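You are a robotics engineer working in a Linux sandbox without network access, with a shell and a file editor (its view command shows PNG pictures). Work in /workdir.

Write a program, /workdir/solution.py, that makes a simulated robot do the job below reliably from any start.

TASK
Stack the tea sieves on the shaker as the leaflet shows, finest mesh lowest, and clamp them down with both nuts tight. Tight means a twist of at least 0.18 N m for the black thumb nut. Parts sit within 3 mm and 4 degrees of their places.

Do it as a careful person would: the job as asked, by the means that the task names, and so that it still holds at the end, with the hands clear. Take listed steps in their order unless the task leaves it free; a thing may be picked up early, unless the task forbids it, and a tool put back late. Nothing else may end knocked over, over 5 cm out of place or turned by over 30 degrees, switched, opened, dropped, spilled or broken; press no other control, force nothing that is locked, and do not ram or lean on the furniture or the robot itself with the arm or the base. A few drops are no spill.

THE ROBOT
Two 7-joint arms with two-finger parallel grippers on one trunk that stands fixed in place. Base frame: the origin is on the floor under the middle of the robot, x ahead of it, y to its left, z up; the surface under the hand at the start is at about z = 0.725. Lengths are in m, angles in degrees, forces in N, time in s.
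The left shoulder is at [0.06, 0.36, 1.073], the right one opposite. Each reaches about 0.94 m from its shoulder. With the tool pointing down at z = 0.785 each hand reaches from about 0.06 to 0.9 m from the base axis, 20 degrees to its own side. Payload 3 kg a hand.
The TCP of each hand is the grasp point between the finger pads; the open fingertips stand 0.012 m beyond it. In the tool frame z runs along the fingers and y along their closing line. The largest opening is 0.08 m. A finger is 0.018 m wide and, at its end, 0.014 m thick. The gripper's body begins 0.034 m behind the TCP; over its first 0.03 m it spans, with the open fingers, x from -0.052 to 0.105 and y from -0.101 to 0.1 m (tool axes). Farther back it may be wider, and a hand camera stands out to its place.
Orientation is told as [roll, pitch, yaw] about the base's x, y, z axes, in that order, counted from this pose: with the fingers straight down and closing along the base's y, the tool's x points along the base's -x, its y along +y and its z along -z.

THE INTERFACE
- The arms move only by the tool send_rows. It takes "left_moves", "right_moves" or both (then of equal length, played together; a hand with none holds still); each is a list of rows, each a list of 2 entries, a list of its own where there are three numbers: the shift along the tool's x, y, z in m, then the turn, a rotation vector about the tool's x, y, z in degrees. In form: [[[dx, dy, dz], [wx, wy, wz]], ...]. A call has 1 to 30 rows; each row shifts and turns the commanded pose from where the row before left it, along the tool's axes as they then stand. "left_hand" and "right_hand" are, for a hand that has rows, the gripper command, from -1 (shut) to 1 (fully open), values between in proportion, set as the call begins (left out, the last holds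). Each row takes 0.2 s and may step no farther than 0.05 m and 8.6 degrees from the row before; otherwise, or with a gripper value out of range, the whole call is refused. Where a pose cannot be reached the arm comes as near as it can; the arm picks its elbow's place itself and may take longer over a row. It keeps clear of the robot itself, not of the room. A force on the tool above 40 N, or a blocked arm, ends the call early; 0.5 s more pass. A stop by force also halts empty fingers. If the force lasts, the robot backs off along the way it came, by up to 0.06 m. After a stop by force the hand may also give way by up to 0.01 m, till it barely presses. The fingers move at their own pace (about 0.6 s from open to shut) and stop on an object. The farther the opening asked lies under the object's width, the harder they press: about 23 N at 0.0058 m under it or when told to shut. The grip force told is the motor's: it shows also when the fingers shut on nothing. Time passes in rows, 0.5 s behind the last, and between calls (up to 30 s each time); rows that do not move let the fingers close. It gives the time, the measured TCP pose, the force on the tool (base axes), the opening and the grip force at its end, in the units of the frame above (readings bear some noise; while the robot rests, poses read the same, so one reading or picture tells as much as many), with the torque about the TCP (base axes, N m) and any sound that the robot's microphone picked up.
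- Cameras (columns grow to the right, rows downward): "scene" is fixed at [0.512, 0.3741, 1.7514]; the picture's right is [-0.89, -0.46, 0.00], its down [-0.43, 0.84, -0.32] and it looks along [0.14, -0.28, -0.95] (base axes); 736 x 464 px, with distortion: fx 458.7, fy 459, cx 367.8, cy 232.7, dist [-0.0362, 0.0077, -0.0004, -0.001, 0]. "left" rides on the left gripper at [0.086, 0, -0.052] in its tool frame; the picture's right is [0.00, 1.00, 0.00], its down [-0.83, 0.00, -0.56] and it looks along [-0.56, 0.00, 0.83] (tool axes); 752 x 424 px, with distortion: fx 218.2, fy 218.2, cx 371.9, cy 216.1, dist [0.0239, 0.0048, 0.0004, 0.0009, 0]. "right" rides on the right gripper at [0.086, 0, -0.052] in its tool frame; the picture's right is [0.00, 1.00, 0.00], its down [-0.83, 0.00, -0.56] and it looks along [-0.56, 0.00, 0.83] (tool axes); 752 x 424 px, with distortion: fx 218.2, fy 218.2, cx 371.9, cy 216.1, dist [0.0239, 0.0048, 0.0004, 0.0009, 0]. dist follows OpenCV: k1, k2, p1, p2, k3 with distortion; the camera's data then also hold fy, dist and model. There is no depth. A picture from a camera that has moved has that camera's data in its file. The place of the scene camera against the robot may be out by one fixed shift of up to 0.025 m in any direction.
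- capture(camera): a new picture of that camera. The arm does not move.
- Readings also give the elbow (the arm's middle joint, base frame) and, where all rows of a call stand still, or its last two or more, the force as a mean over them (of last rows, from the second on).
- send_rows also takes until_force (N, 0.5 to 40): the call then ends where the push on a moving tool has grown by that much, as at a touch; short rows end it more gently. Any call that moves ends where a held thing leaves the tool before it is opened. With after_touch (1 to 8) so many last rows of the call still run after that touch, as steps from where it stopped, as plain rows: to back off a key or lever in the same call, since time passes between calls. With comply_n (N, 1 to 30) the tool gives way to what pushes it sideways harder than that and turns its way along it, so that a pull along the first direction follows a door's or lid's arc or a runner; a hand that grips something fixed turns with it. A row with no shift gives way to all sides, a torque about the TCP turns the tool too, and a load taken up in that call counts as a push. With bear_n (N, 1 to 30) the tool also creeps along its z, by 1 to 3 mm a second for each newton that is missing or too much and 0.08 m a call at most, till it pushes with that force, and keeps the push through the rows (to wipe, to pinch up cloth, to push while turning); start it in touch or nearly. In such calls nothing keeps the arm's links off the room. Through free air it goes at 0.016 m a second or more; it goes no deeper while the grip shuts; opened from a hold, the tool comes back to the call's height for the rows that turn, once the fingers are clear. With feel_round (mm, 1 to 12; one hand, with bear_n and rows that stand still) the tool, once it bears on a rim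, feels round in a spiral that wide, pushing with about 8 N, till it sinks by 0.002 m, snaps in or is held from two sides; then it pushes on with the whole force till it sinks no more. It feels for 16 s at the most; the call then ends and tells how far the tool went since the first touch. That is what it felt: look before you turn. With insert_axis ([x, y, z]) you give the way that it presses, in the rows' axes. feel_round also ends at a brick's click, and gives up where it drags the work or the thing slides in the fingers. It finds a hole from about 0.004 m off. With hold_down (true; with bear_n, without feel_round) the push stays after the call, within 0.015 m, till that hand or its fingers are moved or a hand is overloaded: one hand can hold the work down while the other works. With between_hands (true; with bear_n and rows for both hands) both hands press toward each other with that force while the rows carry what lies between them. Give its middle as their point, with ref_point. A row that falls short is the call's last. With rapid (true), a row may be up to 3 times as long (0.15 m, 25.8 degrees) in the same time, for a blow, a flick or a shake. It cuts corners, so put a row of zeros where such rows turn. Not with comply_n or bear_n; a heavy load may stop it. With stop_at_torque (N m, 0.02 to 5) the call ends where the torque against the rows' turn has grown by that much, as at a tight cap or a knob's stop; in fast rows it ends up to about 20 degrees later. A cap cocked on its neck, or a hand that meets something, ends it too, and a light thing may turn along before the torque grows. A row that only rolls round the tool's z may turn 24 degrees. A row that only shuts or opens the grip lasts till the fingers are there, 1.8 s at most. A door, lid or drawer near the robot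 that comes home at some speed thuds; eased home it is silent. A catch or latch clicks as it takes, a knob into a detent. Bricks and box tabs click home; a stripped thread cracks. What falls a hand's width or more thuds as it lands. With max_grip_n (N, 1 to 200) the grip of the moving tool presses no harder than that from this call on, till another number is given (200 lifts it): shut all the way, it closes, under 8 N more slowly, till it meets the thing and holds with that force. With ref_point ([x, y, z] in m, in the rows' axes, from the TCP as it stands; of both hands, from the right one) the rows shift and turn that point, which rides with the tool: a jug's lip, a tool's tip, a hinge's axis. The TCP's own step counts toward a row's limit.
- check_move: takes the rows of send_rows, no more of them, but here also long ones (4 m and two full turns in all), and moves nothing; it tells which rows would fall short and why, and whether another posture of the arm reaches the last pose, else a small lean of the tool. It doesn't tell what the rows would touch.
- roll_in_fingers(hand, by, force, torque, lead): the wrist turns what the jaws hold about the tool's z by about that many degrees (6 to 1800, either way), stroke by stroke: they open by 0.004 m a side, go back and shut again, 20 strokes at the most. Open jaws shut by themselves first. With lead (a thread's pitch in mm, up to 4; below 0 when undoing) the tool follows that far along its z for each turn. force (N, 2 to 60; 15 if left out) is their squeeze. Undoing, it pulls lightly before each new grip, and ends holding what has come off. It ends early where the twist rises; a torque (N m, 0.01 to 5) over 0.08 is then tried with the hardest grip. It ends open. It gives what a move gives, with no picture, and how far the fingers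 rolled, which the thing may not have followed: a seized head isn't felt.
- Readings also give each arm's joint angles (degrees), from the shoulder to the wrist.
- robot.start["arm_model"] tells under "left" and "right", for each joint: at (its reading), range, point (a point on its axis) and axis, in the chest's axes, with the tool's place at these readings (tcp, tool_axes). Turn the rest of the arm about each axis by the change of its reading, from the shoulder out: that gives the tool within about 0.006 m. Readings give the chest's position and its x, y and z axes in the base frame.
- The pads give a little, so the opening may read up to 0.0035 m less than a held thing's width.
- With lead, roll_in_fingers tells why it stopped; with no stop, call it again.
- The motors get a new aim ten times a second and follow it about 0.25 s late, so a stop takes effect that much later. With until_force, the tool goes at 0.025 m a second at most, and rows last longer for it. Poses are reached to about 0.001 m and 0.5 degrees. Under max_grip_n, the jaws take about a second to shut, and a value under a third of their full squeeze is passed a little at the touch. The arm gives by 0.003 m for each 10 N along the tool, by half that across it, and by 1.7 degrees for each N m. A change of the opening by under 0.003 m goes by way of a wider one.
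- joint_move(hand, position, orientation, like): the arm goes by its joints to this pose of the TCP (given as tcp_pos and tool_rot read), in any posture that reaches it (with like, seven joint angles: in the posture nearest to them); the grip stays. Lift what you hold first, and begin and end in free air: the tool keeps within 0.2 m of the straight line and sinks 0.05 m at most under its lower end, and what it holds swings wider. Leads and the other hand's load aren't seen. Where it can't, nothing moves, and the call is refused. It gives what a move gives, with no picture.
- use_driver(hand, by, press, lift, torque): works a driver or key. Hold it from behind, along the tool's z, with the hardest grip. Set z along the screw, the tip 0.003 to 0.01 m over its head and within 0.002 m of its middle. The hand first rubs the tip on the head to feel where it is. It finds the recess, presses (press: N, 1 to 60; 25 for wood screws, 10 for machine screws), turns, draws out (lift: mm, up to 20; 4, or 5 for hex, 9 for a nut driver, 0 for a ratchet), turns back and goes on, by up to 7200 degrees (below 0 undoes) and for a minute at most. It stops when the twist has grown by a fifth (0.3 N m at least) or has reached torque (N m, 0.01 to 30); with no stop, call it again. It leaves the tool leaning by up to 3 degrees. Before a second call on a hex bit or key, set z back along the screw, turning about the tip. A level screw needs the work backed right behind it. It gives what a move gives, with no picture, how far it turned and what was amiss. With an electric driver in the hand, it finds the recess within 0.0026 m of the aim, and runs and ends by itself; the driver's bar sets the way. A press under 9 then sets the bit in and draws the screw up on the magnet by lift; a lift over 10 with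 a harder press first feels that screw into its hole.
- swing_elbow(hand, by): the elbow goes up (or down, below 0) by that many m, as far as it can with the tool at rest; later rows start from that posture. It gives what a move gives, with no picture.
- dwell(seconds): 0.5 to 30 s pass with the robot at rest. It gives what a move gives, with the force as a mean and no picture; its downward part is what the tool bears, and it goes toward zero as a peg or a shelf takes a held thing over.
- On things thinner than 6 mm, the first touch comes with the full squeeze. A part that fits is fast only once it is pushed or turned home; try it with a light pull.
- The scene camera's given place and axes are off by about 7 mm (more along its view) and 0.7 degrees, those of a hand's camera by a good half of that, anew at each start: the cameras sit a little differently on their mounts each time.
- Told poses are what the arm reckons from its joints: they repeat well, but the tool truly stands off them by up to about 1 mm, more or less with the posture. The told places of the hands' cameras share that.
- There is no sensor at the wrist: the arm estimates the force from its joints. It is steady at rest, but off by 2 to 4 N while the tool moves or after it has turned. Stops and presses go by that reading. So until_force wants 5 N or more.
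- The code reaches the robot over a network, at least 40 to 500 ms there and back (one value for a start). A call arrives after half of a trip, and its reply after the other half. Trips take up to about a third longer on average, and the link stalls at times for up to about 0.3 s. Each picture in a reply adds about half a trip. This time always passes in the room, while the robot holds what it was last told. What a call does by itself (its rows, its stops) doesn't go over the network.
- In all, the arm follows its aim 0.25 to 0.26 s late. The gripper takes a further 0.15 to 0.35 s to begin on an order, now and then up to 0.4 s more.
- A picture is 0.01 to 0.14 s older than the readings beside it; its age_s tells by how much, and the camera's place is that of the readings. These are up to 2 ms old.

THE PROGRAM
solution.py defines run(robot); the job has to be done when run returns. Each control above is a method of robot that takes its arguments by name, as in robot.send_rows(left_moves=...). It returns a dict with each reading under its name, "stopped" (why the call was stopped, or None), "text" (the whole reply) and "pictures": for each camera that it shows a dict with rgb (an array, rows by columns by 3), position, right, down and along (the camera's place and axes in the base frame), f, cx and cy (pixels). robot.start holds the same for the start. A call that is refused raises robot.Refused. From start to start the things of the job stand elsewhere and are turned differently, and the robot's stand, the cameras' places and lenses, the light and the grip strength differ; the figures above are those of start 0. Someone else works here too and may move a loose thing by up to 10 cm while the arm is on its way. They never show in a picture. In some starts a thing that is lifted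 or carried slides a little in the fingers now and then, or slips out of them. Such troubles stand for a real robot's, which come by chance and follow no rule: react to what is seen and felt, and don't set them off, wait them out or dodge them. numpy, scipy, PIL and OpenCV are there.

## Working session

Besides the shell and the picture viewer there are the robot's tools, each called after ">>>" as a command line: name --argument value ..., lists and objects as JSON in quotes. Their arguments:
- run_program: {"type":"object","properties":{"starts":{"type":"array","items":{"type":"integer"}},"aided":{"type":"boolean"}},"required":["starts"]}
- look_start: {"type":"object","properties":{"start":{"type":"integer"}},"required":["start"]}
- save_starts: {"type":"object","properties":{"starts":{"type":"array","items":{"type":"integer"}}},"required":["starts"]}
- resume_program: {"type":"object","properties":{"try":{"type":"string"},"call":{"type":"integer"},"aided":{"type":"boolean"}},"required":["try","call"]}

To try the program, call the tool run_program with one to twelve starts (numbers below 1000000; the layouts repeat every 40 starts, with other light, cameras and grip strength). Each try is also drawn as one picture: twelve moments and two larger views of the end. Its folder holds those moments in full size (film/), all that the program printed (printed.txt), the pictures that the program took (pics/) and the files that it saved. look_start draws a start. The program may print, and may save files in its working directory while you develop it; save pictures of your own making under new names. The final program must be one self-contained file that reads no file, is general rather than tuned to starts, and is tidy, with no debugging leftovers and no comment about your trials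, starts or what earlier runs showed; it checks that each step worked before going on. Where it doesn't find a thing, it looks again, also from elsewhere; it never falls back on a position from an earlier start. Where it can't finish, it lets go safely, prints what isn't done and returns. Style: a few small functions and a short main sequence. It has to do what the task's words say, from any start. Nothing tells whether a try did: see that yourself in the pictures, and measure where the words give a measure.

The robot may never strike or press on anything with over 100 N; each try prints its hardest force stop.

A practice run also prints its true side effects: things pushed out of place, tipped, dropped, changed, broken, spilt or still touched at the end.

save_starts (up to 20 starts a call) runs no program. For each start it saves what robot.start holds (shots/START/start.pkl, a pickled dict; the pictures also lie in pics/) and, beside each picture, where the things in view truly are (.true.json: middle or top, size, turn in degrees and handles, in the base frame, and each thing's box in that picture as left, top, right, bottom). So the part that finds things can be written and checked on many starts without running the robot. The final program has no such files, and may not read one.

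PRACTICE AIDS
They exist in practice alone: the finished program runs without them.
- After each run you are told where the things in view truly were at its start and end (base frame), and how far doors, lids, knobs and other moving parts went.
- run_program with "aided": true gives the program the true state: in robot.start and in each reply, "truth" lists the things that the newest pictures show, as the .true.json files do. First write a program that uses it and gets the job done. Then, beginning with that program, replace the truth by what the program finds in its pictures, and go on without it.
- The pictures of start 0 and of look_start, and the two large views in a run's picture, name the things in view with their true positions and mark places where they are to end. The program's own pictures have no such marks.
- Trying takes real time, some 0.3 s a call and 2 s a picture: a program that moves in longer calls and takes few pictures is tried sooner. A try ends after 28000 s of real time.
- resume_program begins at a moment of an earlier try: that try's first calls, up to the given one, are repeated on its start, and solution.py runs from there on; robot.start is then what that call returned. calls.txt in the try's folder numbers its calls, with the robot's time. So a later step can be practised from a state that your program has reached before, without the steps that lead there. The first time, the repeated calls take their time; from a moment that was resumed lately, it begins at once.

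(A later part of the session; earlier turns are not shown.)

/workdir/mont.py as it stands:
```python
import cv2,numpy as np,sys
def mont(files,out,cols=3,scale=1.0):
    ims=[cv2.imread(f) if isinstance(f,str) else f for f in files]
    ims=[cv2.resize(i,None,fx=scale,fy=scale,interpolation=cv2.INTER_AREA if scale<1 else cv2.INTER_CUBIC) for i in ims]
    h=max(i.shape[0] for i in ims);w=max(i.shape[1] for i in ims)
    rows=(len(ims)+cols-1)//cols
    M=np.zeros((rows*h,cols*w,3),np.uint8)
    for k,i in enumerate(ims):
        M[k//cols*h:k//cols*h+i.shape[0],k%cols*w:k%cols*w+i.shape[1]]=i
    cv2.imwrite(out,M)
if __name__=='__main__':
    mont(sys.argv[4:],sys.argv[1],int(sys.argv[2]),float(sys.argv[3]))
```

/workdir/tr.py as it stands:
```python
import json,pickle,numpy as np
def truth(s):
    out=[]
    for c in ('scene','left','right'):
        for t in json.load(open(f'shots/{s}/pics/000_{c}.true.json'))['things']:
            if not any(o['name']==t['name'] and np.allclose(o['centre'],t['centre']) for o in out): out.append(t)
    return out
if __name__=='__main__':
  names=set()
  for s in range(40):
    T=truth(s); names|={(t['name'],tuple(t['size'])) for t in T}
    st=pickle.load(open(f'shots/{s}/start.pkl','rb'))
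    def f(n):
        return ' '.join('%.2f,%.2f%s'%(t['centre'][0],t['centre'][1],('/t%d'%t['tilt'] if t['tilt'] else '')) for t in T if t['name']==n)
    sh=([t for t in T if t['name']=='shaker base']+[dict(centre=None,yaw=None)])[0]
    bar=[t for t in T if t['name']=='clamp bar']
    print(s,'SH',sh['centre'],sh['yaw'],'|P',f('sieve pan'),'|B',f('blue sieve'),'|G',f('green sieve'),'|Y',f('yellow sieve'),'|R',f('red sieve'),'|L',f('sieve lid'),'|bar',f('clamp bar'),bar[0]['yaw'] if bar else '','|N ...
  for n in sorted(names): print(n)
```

View /workdir/v/a.png

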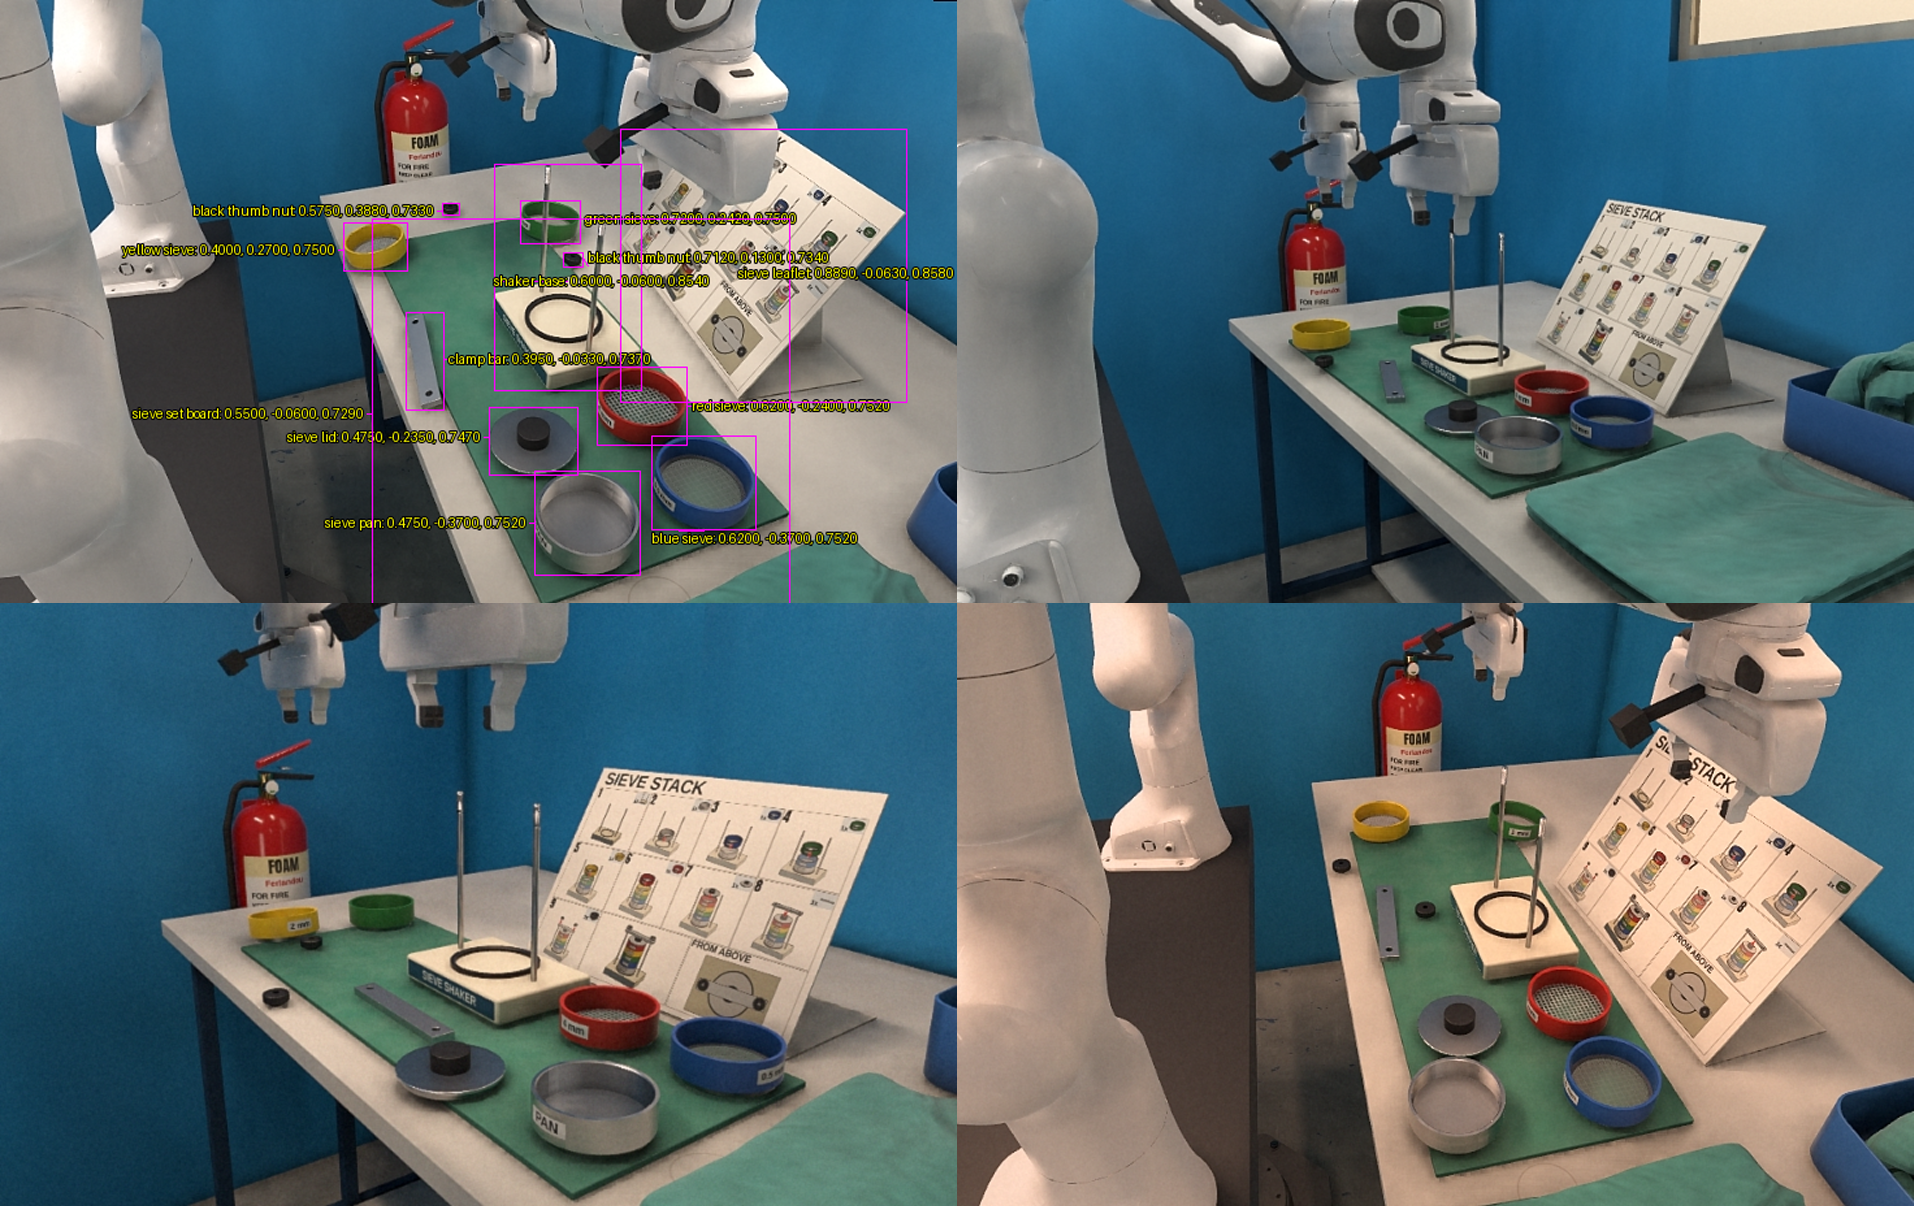

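```bash
cd /workdir; sed -i "s/tuple(t\['size'\])/tuple(t.get('size',()))/" tr.py; sed -i "s/np.allclose(o\['centre'\],t\['centre'\])/o.get('centre')==t.get('centre')/; s/if t\['tilt'\]/if t.get('tilt')/" tr.py; python3 tr.py | tail -n +18; python3 - <<'E'
from tr import *
seen=set()
for s in range(40):
    for t in truth(s):
        k=(t['name'],tuple(t.keys()))
        if k not in seen: seen.add(k); print(s,t)
E
```

```text
17 SH [0.5, -0.06, 0.854] -90.0 |P 0.38,-0.37 |B 0.52,-0.37 |G 0.55,0.28 |Y 0.37,0.39 |R 0.52,-0.24 |L 0.38,-0.23 |bar 0.36,-0.06 -90.0 |N 0.51,0.18 0.61,0.07/t9
18 SH [0.7, 0.04, 0.854] -90.0 |P 0.57,-0.27 |B 0.72,-0.27 |G 0.81,0.36/t8 |Y 0.59,0.40 |R 0.72,-0.14 |L 0.57,-0.14 |bar 0.65,0.20 -5.0 |N 0.47,0.32 0.48,0.24
19 SH [0.65, -0.01, 0.854] -90.0 |P 0.53,-0.32 |B 0.67,-0.32 |G 0.74,0.37/t6 |Y 0.53,0.17 |R 0.67,-0.19 |L 0.48,-0.19 |bar 0.52,-0.01 -90.0 |N 0.47,-0.03 0.54,0.28
20 SH [0.8, -0.06, 0.854] -90.0 |P 0.68,-0.37 |B 0.82,-0.37 |G 0.77,0.32/t8 |Y 0.60,0.24/t10 |R 0.82,-0.24 |L 0.63,-0.24 |bar 0.71,0.12 175.0 |N 0.58,0.13 0.56,-0.10
21 SH [0.65, -0.01, 0.854] -90.0 |P 0.50,-0.27 |B 0.67,-0.32 |G 0.69,0.32 |Y 0.52,0.37/t8 |R 0.71,-0.20 |L 0.48,-0.13 |bar 0.44,0.08/t18 86.0 |N 0.49,0.22 0.69,0.20
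22 SH [0.65, -0.01, 0.854] -90.0 |P 0.53,-0.32 |B 0.67,-0.32 |G 0.68,0.40/t5 |Y 0.55,0.38/t7 |R 0.67,-0.19 |L 0.53,-0.18 |bar 0.54,0.02 -93.0 |N 0.43,-0.09/t8 0.48,0.13
23 SH [0.75, -0.11, 0.854] -90.0 |P 0.62,-0.42 |B 0.80,-0.42 |G 0.78,0.24 |Y 0.63,0.28/t7 |R 0.77,-0.29 |L 0.58,-0.27 |bar 0.61,-0.11 -90.0 |N 0.63,0.19 0.52,0.03
24 SH [0.75, 0.04, 0.854] -90.0 |P 0.62,-0.27 |B 0.80,-0.27 |G 0.80,0.44/t6 |Y 0.57,0.43/t6 |R 0.77,-0.14 |L 0.62,-0.14 |bar 0.69,0.26 162.0 |N 0.93,0.32 0.56,0.05
25 SH [0.55, -0.01, 0.854] -90.0 |P 0.42,-0.32 |B 0.57,-0.32 |G 0.66,0.31/t9 |Y 0.41,0.19 |R 0.57,-0.19 |L 0.42,-0.18 |bar 0.37,0.00 -62.0 |N 0.55,0.45 0.66,0.12/t10
26 SH [0.65, 0.19, 0.854] -90.0 |P 0.53,-0.12 |B 0.67,-0.12 |G 0.74,0.53/t8 |Y 0.48,0.53 |R 0.67,0.01 |L 0.53,0.01 |bar 0.52,0.19 -90.0 |N 0.42,0.22 0.76,0.14/t9
27 SH [0.7, -0.11, 0.854] -90.0 |P 0.57,-0.42 |B 0.72,-0.42 |G 0.75,0.14 |Y 0.74,0.30/t5 |R 0.72,-0.29 |L 0.59,-0.28 |bar 0.56,-0.11 -90.0 |N 0.49,-0.25/t38 0.49,-0.04/t9
28 SH [0.55, 0.19, 0.854] -90.0 |P 0.40,-0.12 |B 0.57,-0.12 |G 0.54,0.36 |Y 0.42,0.54 |R 0.57,0.01 |L 0.42,0.01 |bar 0.33,0.38/t10 -81.0 |N 0.34,0.16/t10 0.66,0.17/t38
29 SH None None |P 0.68,-0.42 |B 0.82,-0.42 |G 0.89,0.26/t6 |Y 0.68,0.24 |R 0.82,-0.29 |L 0.60,-0.21 |bar 0.76,0.13 7.0 |N 0.86,0.05 0.76,0.04
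30 SH [0.55, 0.19, 0.854] -90.0 |P 0.42,-0.12 |B 0.57,-0.12 |G 0.60,0.54 |Y 0.36,0.48 |R 0.57,0.01 |L 0.35,0.01 |bar 0.41,0.19 -90.0 |N 0.53,0.38 0.66,0.15/t10
31 SH [0.75, -0.01, 0.854] -90.0 |P 0.60,-0.32 |B 0.77,-0.32 |G 0.77,0.40/t5 |Y 0.61,0.27 |R 0.77,-0.19 |L 0.62,-0.18 |bar 0.60,0.00 -67.0 |N 0.54,0.15/t10 0.80,0.22
32 SH [0.55, -0.01, 0.854] -90.0 |P 0.42,-0.32 |B 0.57,-0.32 |G 0.63,0.38/t6 |Y 0.44,0.37/t9 |R 0.57,-0.19 |L 0.39,-0.14 |bar 0.34,0.09/t17 -92.0 |N 0.40,-0.01 0.66,0.25/t9
33 SH [0.75, -0.11, 0.854] -90.0 |P 0.62,-0.42 |B 0.80,-0.42 |G 0.79,0.18 |Y 0.62,0.27/t8 |R 0.77,-0.29 |L 0.60,-0.29 |bar 0.62,0.01 73.0 |N 0.78,0.03 0.52,-0.11
34 SH [0.75, 0.04, 0.854] -90.0 |P 0.62,-0.27 |B 0.77,-0.27 |G 0.83,0.36 |Y 0.62,0.42/t8 |R 0.77,-0.14 |L 0.58,-0.05 |bar 0.53,0.17/t12 -85.0 |N 0.62,0.16 0.67,0.22
35 SH [0.65, -0.06, 0.854] -90.0 |P 0.53,-0.37 |B 0.67,-0.37 |G 0.74,0.23 |Y 0.50,0.32/t8 |R 0.67,-0.24 |L 0.53,-0.23 |bar 0.52,-0.06 -90.0 |N 0.45,-0.08 0.56,0.10
36 SH [0.8, 0.04, 0.854] -90.0 |P 0.68,-0.27 |B 0.82,-0.27 |G 0.81,0.32 |Y 0.63,0.37 |R 0.82,-0.14 |L 0.68,-0.14 |bar 0.57,0.02 90.0 |N 0.64,0.25 0.69,0.06
37 SH [0.8, -0.01, 0.854] -90.0 |P 0.62,-0.32 |B 0.82,-0.32 |G 0.85,0.27 |Y 0.61,0.33/t7 |R 0.82,-0.19 |L 0.68,-0.18 |bar 0.62,0.01 -89.0 |N 0.63,0.14 0.72,0.18
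38 SH [0.55, -0.01, 0.854] -90.0 |P 0.39,-0.31 |B 0.57,-0.32 |G 0.66,0.30/t8 |Y 0.41,0.35 |R 0.57,-0.19 |L 0.42,-0.18 |bar 0.37,0.06 -97.0 |N 0.32,0.23 0.43,0.07
39 SH [0.75, -0.01, 0.854] -90.0 |P 0.62,-0.32 |B 0.77,-0.32 |G 0.84,0.36/t6 |Y 0.61,0.36/t10 |R 0.77,-0.19 |L 0.56,-0.14 |bar 0.62,0.08 97.0 |N 0.56,0.18 0.71,0.20
('black thumb nut', (0.032, 0.03, 0.016))
('blue sieve', (0.106, 0.106, 0.038))
('clamp bar', (0.184, 0.028, 0.01))
('folded teal t-shirt', (0.286, 0.372, 0.02))
('green sieve', (0.106, 0.106, 0.038))
('red sieve', (0.106, 0.106, 0.038))
('shaker base', (0.2, 0.14, 0.242))
('sieve leaflet', (0.42, 0.193, 0.265))
('sieve lid', (0.106, 0.106, 0.029))
('sieve pan', (0.106, 0.106, 0.038))
('sieve set board', (0.736, 0.3, 0.008))
('teal t-shirt', ())
('yellow sieve', (0.106, 0.106, 0.038))
0 {'name': 'sieve pan', 'centre': [0.687, -0.216, 0.752], 'size': [0.106, 0.106, 0.038], 'yaw': 82.0, 'tilt': 0, 'foot_top_z': [0.733, 0.771], 'box': [395, 107, 440, 151]}
0 {'name': 'blue sieve', 'centre': [0.849, -0.267, 0.752], 'size': [0.106, 0.106, 0.038], 'yaw': 4.0, 'tilt': 0, 'foot_top_z': [0.733, 0.771], 'box': [348, 67, 390, 110]}
0 {'name': 'green sieve', 'centre': [0.856, 0.322, 0.752], 'size': [0.106, 0.106, 0.038], 'yaw': 149.0, 'tilt': 0, 'foot_top_z': [0.733, 0.771], 'box': [213, 263, 265, 313]}
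0 {'name': 'yellow sieve', 'centre': [0.694, 0.242, 0.752], 'size': [0.106, 0.106, 0.038], 'yaw': 78.0, 'tilt': 0, 'foot_top_z': [0.733, 0.771], 'box': [297, 264, 347, 316]}
0 {'name': 'red sieve', 'centre': [0.824, -0.129, 0.752], 'size': [0.106, 0.106, 0.038], 'yaw': -177.0, 'tilt': 0, 'foot_top_z': [0.733, 0.771], 'box': [329, 112, 374, 156]}
0 {'name': 'sieve lid', 'centre': [0.61, -0.064, 0.747], 'size': [0.106, 0.106, 0.029], 'yaw': 85.0, 'tilt': 0, 'foot_top_z': [0.733, 0.762], 'box': [395, 174, 440, 216]}
0 {'name': 'clamp bar', 'centre': [0.636, 0.088, 0.738], 'size': [0.184, 0.028, 0.01], 'yaw': -47.0, 'tilt': 0, 'foot_top_z': [0.733, 0.743], 'box': [362, 207, 388, 273]}
0 {'name': 'black thumb nut', 'centre': [0.62, 0.461, 0.733], 'size': [0.032, 0.03, 0.016], 'yaw': -18.0, 'tilt': 0, 'foot_top_z': [0.725, 0.741], 'box': [294, 393, 311, 409]}
0 {'name': 'sieve set board', 'centre': [0.75, 0.04, 0.729], 'size': [0.736, 0.3, 0.008], 'yaw': -90.0, 'tilt': 0, 'foot_top_z': [0.725, 0.733], 'box': [205, 79, 466, 381]}
0 {'name': 'shaker base', 'centre': [0.8, 0.04, 0.854], 'size': [0.2, 0.14, 0.242], 'yaw': -90.0, 'tilt': 0, 'foot_top_z': [0.733, 0.975], 'box': [279, 115, 372, 244]}
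0 {'name': 'folded teal t-shirt', 'centre': [0.774, -0.519, 0.754], 'size': [0.286, 0.372, 0.02], 'yaw': -89.0, 'tilt': 0, 'foot_top_z': [0.745, 0.764], 'box': [366, -5, 514, 92]}
1 {'name': 'sieve leaflet', 'centre': [0.889, -0.063, 0.858], 'size': [0.42, 0.193, 0.265], 'yaw': -99.0, 'tilt': 0, 'foot_top_z': [0.725, 0.99], 'box': [477, 99, 697, 309]}
3 {'name': 'black thumb nut', 'centre': [0.46, 0.253, 0.741], 'size': [0.032, 0.03, 0.016], 'yaw': -91.0, 'tilt': 0, 'foot_top_z': [0.733, 0.749]}
4 {'name': 'yellow sieve', 'centre': [0.614, 0.321, 0.75], 'size': [0.106, 0.106, 0.038], 'yaw': 71.0, 'tilt': 8, 'foot_top_z': [0.722, 0.779]}
6 {'name': 'green sieve', 'centre': [0.64, 0.361, 0.752], 'size': [0.106, 0.106, 0.038], 'yaw': -63.0, 'tilt': 0, 'foot_top_z': [0.733, 0.771]}
10 {'name': 'sieve pan', 'centre': [0.575, -0.37, 0.752], 'size': [0.106, 0.106, 0.038], 'yaw': -90.0, 'tilt': 0, 'foot_top_z': [0.733, 0.771]}
11 {'name': 'sieve lid', 'centre': [0.532, -0.177, 0.747], 'size': [0.106, 0.106, 0.029], 'yaw': -179.0, 'tilt': 0, 'foot_top_z': [0.733, 0.762]}
17 {'name': 'teal t-shirt', 'centre': [0.806, -0.602, 0.772], 'corners': [[0.714, -0.533, 0.771], [0.737, -0.736, 0.739], [0.916, -0.674, 0.739], [0.855, -0.515, 0.805]], 'top_z': 0.867, 'own_corners': [[0.714, -0.612, 0.732], [0.817, -0.587, 0.732], [0.724, -0.714, 0.744], [0.738, -0.543, 0.73]], 'lies_open': 0.11, 'neck': [0.916, -0.634, 0.734]}
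18 {'name': 'folded teal t-shirt', 'centre': [0.691, -0.514, 0.734], 'size': [0.286, 0.372, 0.02], 'yaw': -91.0, 'tilt': 0, 'foot_top_z': [0.721, 0.747]}
20 {'name': 'clamp bar', 'centre': [0.713, 0.119, 0.738], 'size': [0.184, 0.028, 0.01], 'yaw': 175.0, 'tilt': 0, 'foot_top_z': [0.733, 0.743]}
```

```bash
cd /workdir; cat > base.py <<'E'
import numpy as np, cv2, pickle, os, time
from scipy.spatial.transform import Rotation as Rot
R0=np.diag([-1.,1,-1])
def rpy(r,p,y): return Rot.from_euler('xyz',[r,p,y],degrees=True).as_matrix()@R0
class Arm:
    def __init__(s,robot,side):
        s.r=robot; s.side=side; s.take(robot.start)
    def take(s,rep):
        s.rep=rep; s.p=np.array(rep[s.side+'_tcp_pos']); s.R=rpy(*rep[s.side+'_tool_rot']); s.opening=rep[s.side+'_opening']; s.f=np.array(rep[s.side+'_ft_force']); return rep
    def rows(s,way,step=0.04,turn=8.0):
        p,R=s.p,s.R; out=[]
        for q,Q in way:
            q=np.array(q,float); Q=R if Q is None else Q
            w=Rot.from_matrix(R.T@Q).as_rotvec()
            n=max(1,int(np.ceil(max(np.linalg.norm(q-p)/step,np.degrees(np.linalg.norm(w))/turn))))
            d=(q-p)/n; dR=Rot.from_rotvec(w/n).as_matrix()
            for i in range(n):
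                out.append([(R.T@d).tolist(),np.degrees(w/n).tolist()]); R=R@dR
            p=q
        return out
    def send(s,rows,**k):
        if 'hand' in k: k[s.side+'_hand']=k.pop('hand')
        for i in range(0,len(rows),30):
            rep=s.take(s.r.send_rows(**{s.side+'_moves':rows[i:i+30]},**k))
            if rep['stopped']: print('STOP',rep['stopped']); break
        return rep
    def go(s,p,R=None,step=0.04,turn=8.0,**k):
        return s.send(s.rows([(p,R)],step,turn),**k)
    def grip(s,w,**k):
        return s.send([[[0,0,0],[0,0,0]]],hand=float(np.clip(w/0.04-1,-1,1)),**k)
    def snap(s,name=None):
        rep=s.take(s.r.capture(camera=s.side)); pic=rep['pictures'][s.side]
        if name: pickle.dump(rep,open(name+'.pkl','wb'))
        return pic
E
cat > solution.py <<'E'
import sys; sys.path.insert(0,'/workdir')
from base import *
def run(robot):
    print(os.getcwd(), [a for a in dir(robot) if not a.startswith('_')])
    L=Arm(robot,'left'); Rr=Arm(robot,'right')
    T={t['name']:t for t in robot.start['truth']}
    print(robot.start['truth'])
    sh=np.array(T['shaker base']['centre'])
    t=time.time()
    rep=Rr.go([0.45,-0.45,1.1],rpy(0,0,0)); print(time.time()-t, rep.keys(), rep['pictures'].keys()); print(rep['text'])
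    L.go([L.p[0],L.p[1],1.06])
    for dy in (0.1,-0.1):
        rep=L.go([sh[0]+0.17,sh[1]+dy,1.06],rpy(0,-10,0)); print(L.p,rep['left_tool_rot'])
        t=time.time(); L.snap(); print(time.time()-t)
    rep=L.go([sh[0]+0.0,sh[1],1.05],rpy(0,0,0)); L.snap()
    rep=L.go([sh[0]+0.0,sh[1]+0.078,1.01],rpy(0,0,0)); L.snap()
    rep=robot.capture(camera='scene'); print(rep['text'])
E
```

```text
(no output)
```

>>> run_program --starts '[1]' --aided true

```text
start 1: the program crashed; ended at 5 s after 4 calls; force stops 0; side effects: none; picture: runs/004_start1/film.png
truly, at the start (base frame, m): sieve pan middle [0.475, -0.37, 0.752], turned -90.0 degrees; blue sieve middle [0.62, -0.37, 0.752], turned -90.0 degrees; green sieve middle [0.72, 0.242, 0.75], turned -90.0 degrees; yellow sieve middle [0.4, 0.27, 0.75], turned 133.0 degrees; red sieve middle [0.62, -0.24, 0.752], turned -90.0 degrees; sieve lid middle [0.475, -0.235, 0.747], turned -90.0 degrees; clamp bar middle [0.395, -0.033, 0.737], turned 81.0 degrees; black thumb nut middle [0.712, 0.13, 0.734], turned -82.0 degrees; black thumb nut middle [0.575, 0.388, 0.733], turned -3.0 degrees; shaker base middle [0.6, -0.06, 0.854], turned -90.0 degrees; sieve set board middle [0.55, -0.06, 0.729], turned -90.0 degrees; sieve leaflet middle [0.889, -0.063, 0.858], turned -99.0 degrees
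truly, at the end (base frame, m): sieve pan middle [0.475, -0.37, 0.752], turned -90.0 degrees; blue sieve middle [0.62, -0.37, 0.752], turned -90.0 degrees; green sieve middle [0.72, 0.242, 0.75], turned -90.0 degrees; yellow sieve middle [0.4, 0.27, 0.75], turned 133.0 degrees; red sieve middle [0.62, -0.24, 0.752], turned -90.0 degrees; sieve lid middle [0.475, -0.235, 0.747], turned -90.0 degrees; clamp bar middle [0.395, -0.033, 0.737], turned 81.0 degrees; black thumb nut middle [0.712, 0.13, 0.734], turned -82.0 degrees; black thumb nut middle [0.575, 0.388, 0.733], turned -3.0 degrees; sieve leaflet middle [0.889, -0.063, 0.858], turned -99.0 degrees; shaker base middle [0.6, -0.06, 0.854], turned -90.0 degrees; folded teal t-shirt middle [0.574, -0.619, 0.754], turned -89.0 degrees; sieve set board middle [0.55, -0.06, 0.729], turned -90.0 degrees; folded teal t-shirt middle [0.591, -0.614, 0.734], turned -91.0 degrees
'foot_top_z': [0.725, 0.741]}, {'name': 'shaker base', 'centre': [0.6, -0.06, 0.854], 'size': [0.2, 0.14, 0.242], 'yaw': -90.0, 'tilt': 0, 'foot_top_z': [0.733, 0.975]}, {'name': 'sieve set board', 'centre': [0.55, -0.06, 0.729], 'size': [0.736, 0.3, 0.008], 'yaw': -90.0, 'tilt': 0, 'foot_top_z': [0.725, 0.733]}, {'name': 'sieve leaflet', 'centre': [0.889, -0.063, 0.858], 'size': [0.42, 0.193, 0.265], 'yaw': -99.0, 'tilt': 0, 'foot_top_z': [0.725, 0.99]}]
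1.4718446731567383 dict_keys(['stopped', 'text', 't', 'left_tcp_pos', 'left_tool_rot', 'left_ft_force', 'left_ft_torque', 'left_opening', 'left_gripper_force', 'left_joint angles', 'left_elbow', 'right_tcp_pos', 'right_tool_rot', 'right_ft_force', 'right_ft_torque', 'right_opening', 'right_gripper_force', 'right_joint angles', 'right_elbow', "right joints allow a turn about the tool's z of", 'chest position', 'chest axes', 'truth', 'pictures']) dict_keys([])
t: 2.2
left_tcp_pos: [0.6212, 0.1799, 1.0087]
left_tool_rot: [0.0, 0.0, 0.1]
left_ft_force: [0.1, -0.2, 0.0]
left_ft_torque: [0.0, -0.07, 0.0]
left_opening: 0.08
left_gripper_force: 0.0
left_joint angles: [11.7, 10.7, 6.4, 114.3, -1.4, 55.0, 18.9]
left_elbow: [0.1949, 0.3229, 1.3681]
right_tcp_pos: [0.4492, -0.4505, 1.0991]
right_tool_rot: [0.2, -0.1, 0.2]
right_ft_force: [1.0, -0.2, 0.1]
right_ft_torque: [-0.21, 0.35, -0.1]
right_opening: 0.08
right_gripper_force: 0.1
right_joint angles: [-3.2, -27.7, -8.9, 142.0, -4.3, 65.4, -9.6]
right_elbow: [-0.0151, -0.369, 1.3911]
right joints allow a turn about the tool's z of: [190.0, -250.0]
chest position: [0.0001, 0.0001, 1.0731]
chest axes: [[1.0, 0.0, -0.0002], [0.0, 1.0, -0.0001], [0.0002, 0.0001, 1.0]]
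[0.7699 0.0399 1.0604] [0.3, -9.8, 0.1]
Traceback (most recent call last):
  File "solution.py", line 14, in run
    t=time.time(); L.snap(); print(time.time()-t)
                   ~~~~~~^^
  File "/workdir/base.py", line 32, in snap
    rep=s.take(s.r.capture(camera=s.side)); pic=rep['pictures'][s.side]
  File "/workdir/base.py", line 9, in take
    s.rep=rep; s.p=np.array(rep[s.side+'_tcp_pos']); s.R=rpy(*rep[s.side+'_tool_rot']); s.opening=rep[s.side+'_opening']; s.f=np.array(rep[s.side+'_ft_force']); return rep
                            ~~~^^^^^^^^^^^^^^^^^^^
KeyError: 'left_tcp_pos'
```

```bash
cd /workdir; head -c 600 runs/004_start1/printed.txt; echo; ls -R runs/004_start1; cat runs/004_start1/calls.txt
sed -i "s/rep=s.take(s.r.capture(camera=s.side)); pic=rep\['pictures'\]\[s.side\]/rep=s.r.capture(camera=s.side); pic=rep['pictures'][s.side]; rep['last']=s.rep/" base.py
sed -i "s/    print(robot.start\['truth'\])//; s/; print(rep\['text'\])$//" solution.py; echo "    print(rep['text'],rep.keys())" >> solution.py
```

```text
/workdir/runs/004_start1 ['Refused', 'start']
[{'name': 'sieve pan', 'centre': [0.475, -0.37, 0.752], 'size': [0.106, 0.106, 0.038], 'yaw': -90.0, 'tilt': 0, 'foot_top_z': [0.733, 0.771]}, {'name': 'blue sieve', 'centre': [0.62, -0.37, 0.752], 'size': [0.106, 0.106, 0.038], 'yaw': -90.0, 'tilt': 0, 'foot_top_z': [0.733, 0.771]}, {'name': 'green sieve', 'centre': [0.72, 0.242, 0.75], 'size': [0.106, 0.106, 0.038], 'yaw': -90.0, 'tilt': 7, 'foot_top_z': [0.724, 0.775]}, {'name': 'yellow sieve', 'centre': [0.4, 0.27, 0.75], 'size': [0.106, 0.106, 0.038], 'yaw': 133.0, 'tilt': 8, 'foot_top_z': [0.
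runs/004_start1:
calls.txt
film
film.png
pics
printed.txt
solution.py

runs/004_start1/film:
00_0s.png
01_0s.png
02_0s.png
03_5s.png
04_5s.png
05_5s.png
06_5s.png
07_5s.png
08_5s.png
09_5s.png
10_5s.png
11_5s.png

runs/004_start1/pics:
000_left.json
000_left.png
000_right.json
000_right.png
000_scene.json
000_scene.png
005_left.json
005_left.png
1 2.2 s send_rows
2 3.2 s send_rows
3 5.0 s send_rows
4 5.1 s capture
```

>>> run_program --starts '[1]' --aided true

```text
start 1: the program ran to its end; ended at 11 s after 11 calls; force stops 0; side effects: none; picture: runs/005_start1/film.png
truly, at the start (base frame, m): sieve pan middle [0.475, -0.37, 0.752], turned -90.0 degrees; blue sieve middle [0.62, -0.37, 0.752], turned -90.0 degrees; green sieve middle [0.72, 0.242, 0.75], turned -90.0 degrees; yellow sieve middle [0.4, 0.27, 0.75], turned 133.0 degrees; red sieve middle [0.62, -0.24, 0.752], turned -90.0 degrees; sieve lid middle [0.475, -0.235, 0.747], turned -90.0 degrees; clamp bar middle [0.395, -0.033, 0.737], turned 81.0 degrees; black thumb nut middle [0.712, 0.13, 0.734], turned -82.0 degrees; black thumb nut middle [0.575, 0.388, 0.733], turned -3.0 degrees; shaker base middle [0.6, -0.06, 0.854], turned -90.0 degrees; sieve set board middle [0.55, -0.06, 0.729], turned -90.0 degrees; sieve leaflet middle [0.889, -0.063, 0.858], turned -99.0 degrees
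truly, at the end (base frame, m): sieve pan middle [0.475, -0.37, 0.752], turned -90.0 degrees; blue sieve middle [0.62, -0.37, 0.752], turned -90.0 degrees; green sieve middle [0.72, 0.242, 0.75], turned -90.0 degrees; yellow sieve middle [0.4, 0.27, 0.75], turned 133.0 degrees; red sieve middle [0.62, -0.24, 0.752], turned -90.0 degrees; sieve lid middle [0.475, -0.235, 0.747], turned -90.0 degrees; clamp bar middle [0.395, -0.033, 0.737], turned 81.0 degrees; black thumb nut middle [0.712, 0.13, 0.734], turned -82.0 degrees; black thumb nut middle [0.575, 0.388, 0.733], turned -3.0 degrees; shaker base middle [0.6, -0.06, 0.854], turned -90.0 degrees; sieve set board middle [0.55, -0.06, 0.729], turned -90.0 degrees; sieve leaflet middle [0.889, -0.063, 0.858], turned -99.0 degrees; folded teal t-shirt middle [0.574, -0.619, 0.754], turned -89.0 degrees; folded teal t-shirt middle [0.591, -0.614, 0.734], turned -91.0 degrees
/workdir/runs/005_start1 ['Refused', 'start']
1.7085692882537842 dict_keys(['stopped', 'text', 't', 'left_tcp_pos', 'left_tool_rot', 'left_ft_force', 'left_ft_torque', 'left_opening', 'left_gripper_force', 'left_joint angles', 'left_elbow', 'right_tcp_pos', 'right_tool_rot', 'right_ft_force', 'right_ft_torque', 'right_opening', 'right_gripper_force', 'right_joint angles', 'right_elbow', "right joints allow a turn about the tool's z of", 'chest position', 'chest axes', 'truth', 'pictures']) dict_keys([])
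[0.77   0.0394 1.0592] [0.1, -10.0, 0.0]
1.8221704959869385
[ 0.7687 -0.0429  1.06  ] [0.0, -10.1, 0.0]
1.0659327507019043
taken dict_keys(['stopped', 'text', 'taken', 'truth', 'pictures'])
```

```bash
cd /workdir; ls runs/005_start1/pics; python3 - <<'E'
import cv2,glob
from mont import mont
f=sorted(glob.glob('runs/005_start1/pics/*.png'))[3:]
print(f)
mont([cv2.imread(x)[::-1,::-1].copy() if 'scene' not in x else x for x in f[:4]],'v/a.png',2,1.3)
i=cv2.imread(f[1])[::-1,::-1]
cv2.imwrite('v/b.png',cv2.resize(i,None,fx=2.6,fy=2.6,interpolation=cv2.INTER_CUBIC))
E
```

```text
000_left.json
000_left.png
000_right.json
000_right.png
000_scene.json
000_scene.png
005_left.json
005_left.png
007_left.json
007_left.png
009_left.json
009_left.png
012_left.json
012_left.png
013_scene.json
013_scene.png
['runs/005_start1/pics/005_left.png', 'runs/005_start1/pics/007_left.png', 'runs/005_start1/pics/009_left.png', 'runs/005_start1/pics/012_left.png', 'runs/005_start1/pics/013_scene.png']
```

View /workdir/v/a.png

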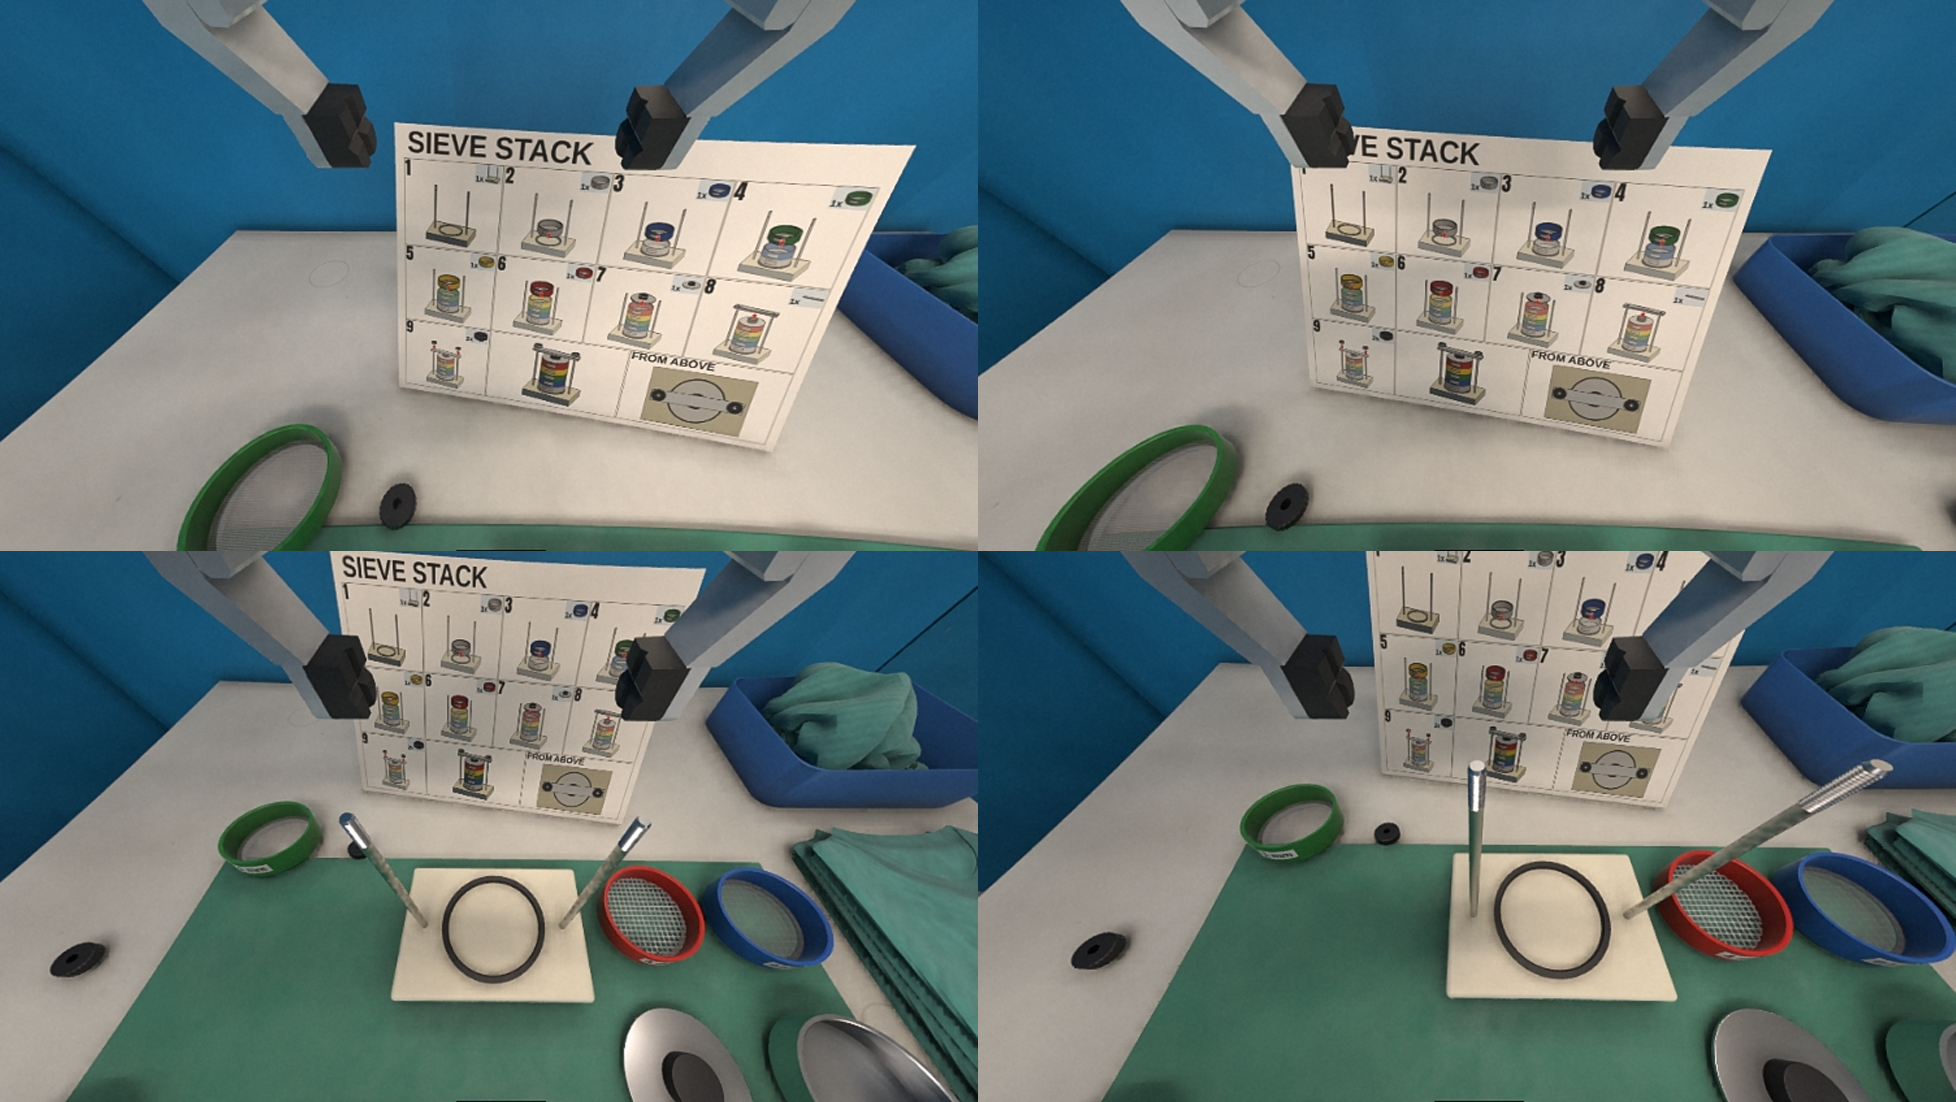

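View /workdir/v/b.png

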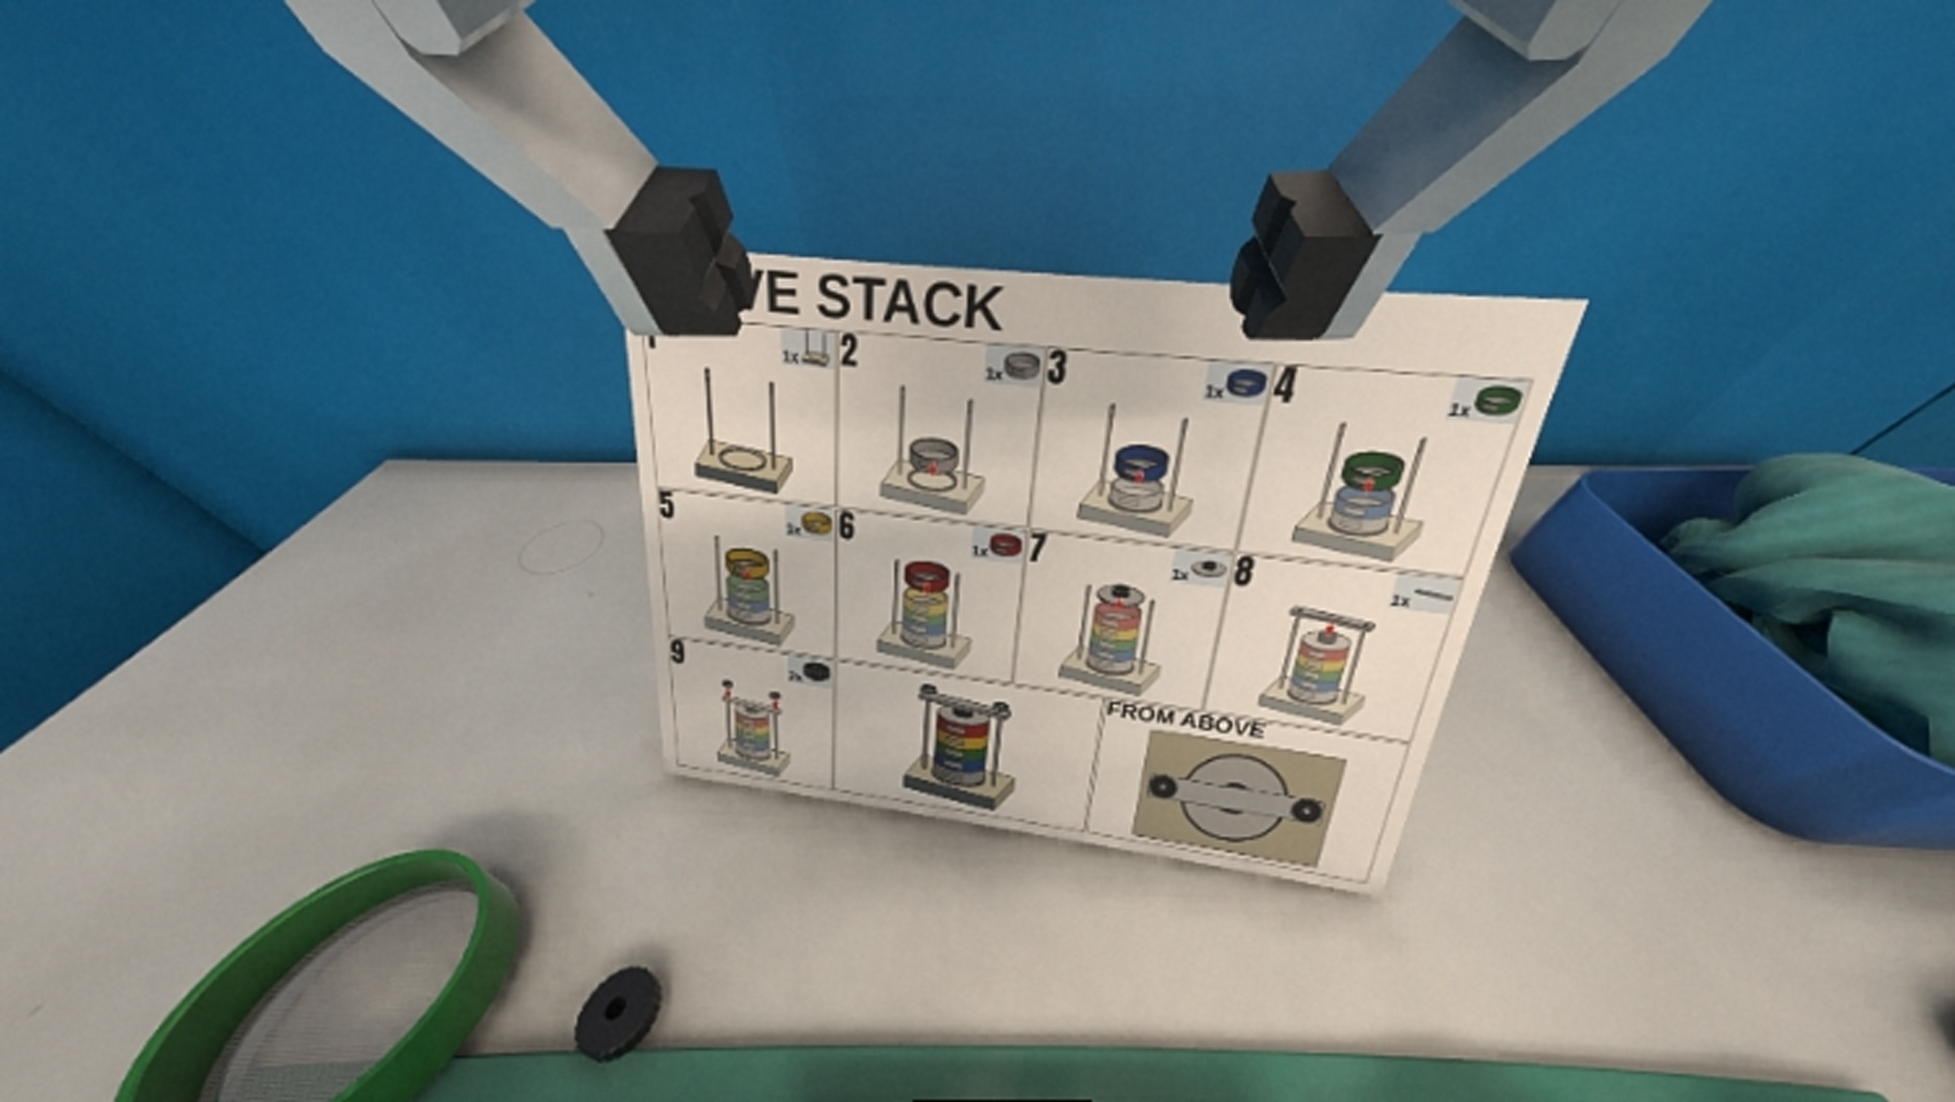

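```bash
cd /workdir; cat > solution.py <<'E'
import sys; sys.path.insert(0,'/workdir')
from base import *
def run(robot):
    L=Arm(robot,'left'); Rr=Arm(robot,'right')
    sh=np.array([0.6,0.04,0])
    Rr.go([0.45,-0.45,1.1],rpy(0,0,0))
    L.go([L.p[0],L.p[1],1.02])
    for x in (0.80,0.82,0.84,0.85,0.86,0.87):
      for z in (0.74,0.97):
        d=L.R.T@(np.array([x,0.36,z])-L.p)
        print(x,z,robot.check_move(left_moves=[[d.tolist(),[0,0,0]]])['text'][:300])
    k=0
    def shot(p,R):
        nonlocal k
        L.go(p,R); L.send([[[0,0,0],[0,0,0]]]); L.snap('c%02d'%k); print(k,L.p,L.rep['left_tool_rot'],L.rep['left_joint angles'],L.rep["left joints allow a turn about the tool's z of"]); k+=1
    for yaw in (0,80,0,-90,-170,-90):
        shot(sh+[0,0,1.0],rpy(0,15 if k in(2,5) else 0,yaw))
    shot(sh+[-0.1,0,1.0],rpy(0,0,0))
    shot(sh+[-0.1,0,0.88],rpy(0,0,0))
    shot(sh+[-0.05,0,0.82],rpy(0,0,-90)) if 0 else None
    # nut
    L.go([0.45,0.04,0.9])
    shot([0.46,0.21,0.80],rpy(0,0,0))
    shot([0.46,0.21,0.765],rpy(0,0,0))
    shot([0.42,0.21,0.765],rpy(0,-10,0))
    L.go([0.42,0.21,0.82])
    shot([0.44,0.38,0.82],rpy(0,0,0))
    shot([0.53,0.36,0.80],rpy(0,-20,0))
    L.go([0.42,0.21,0.86],rpy(0,0,0))
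    shot([0.39,-0.1,0.84],rpy(0,0,0))
    shot([0.45,-0.14,0.80],rpy(0,0,0))
    robot.capture(camera='scene')
E
```

```text
(no output)
```

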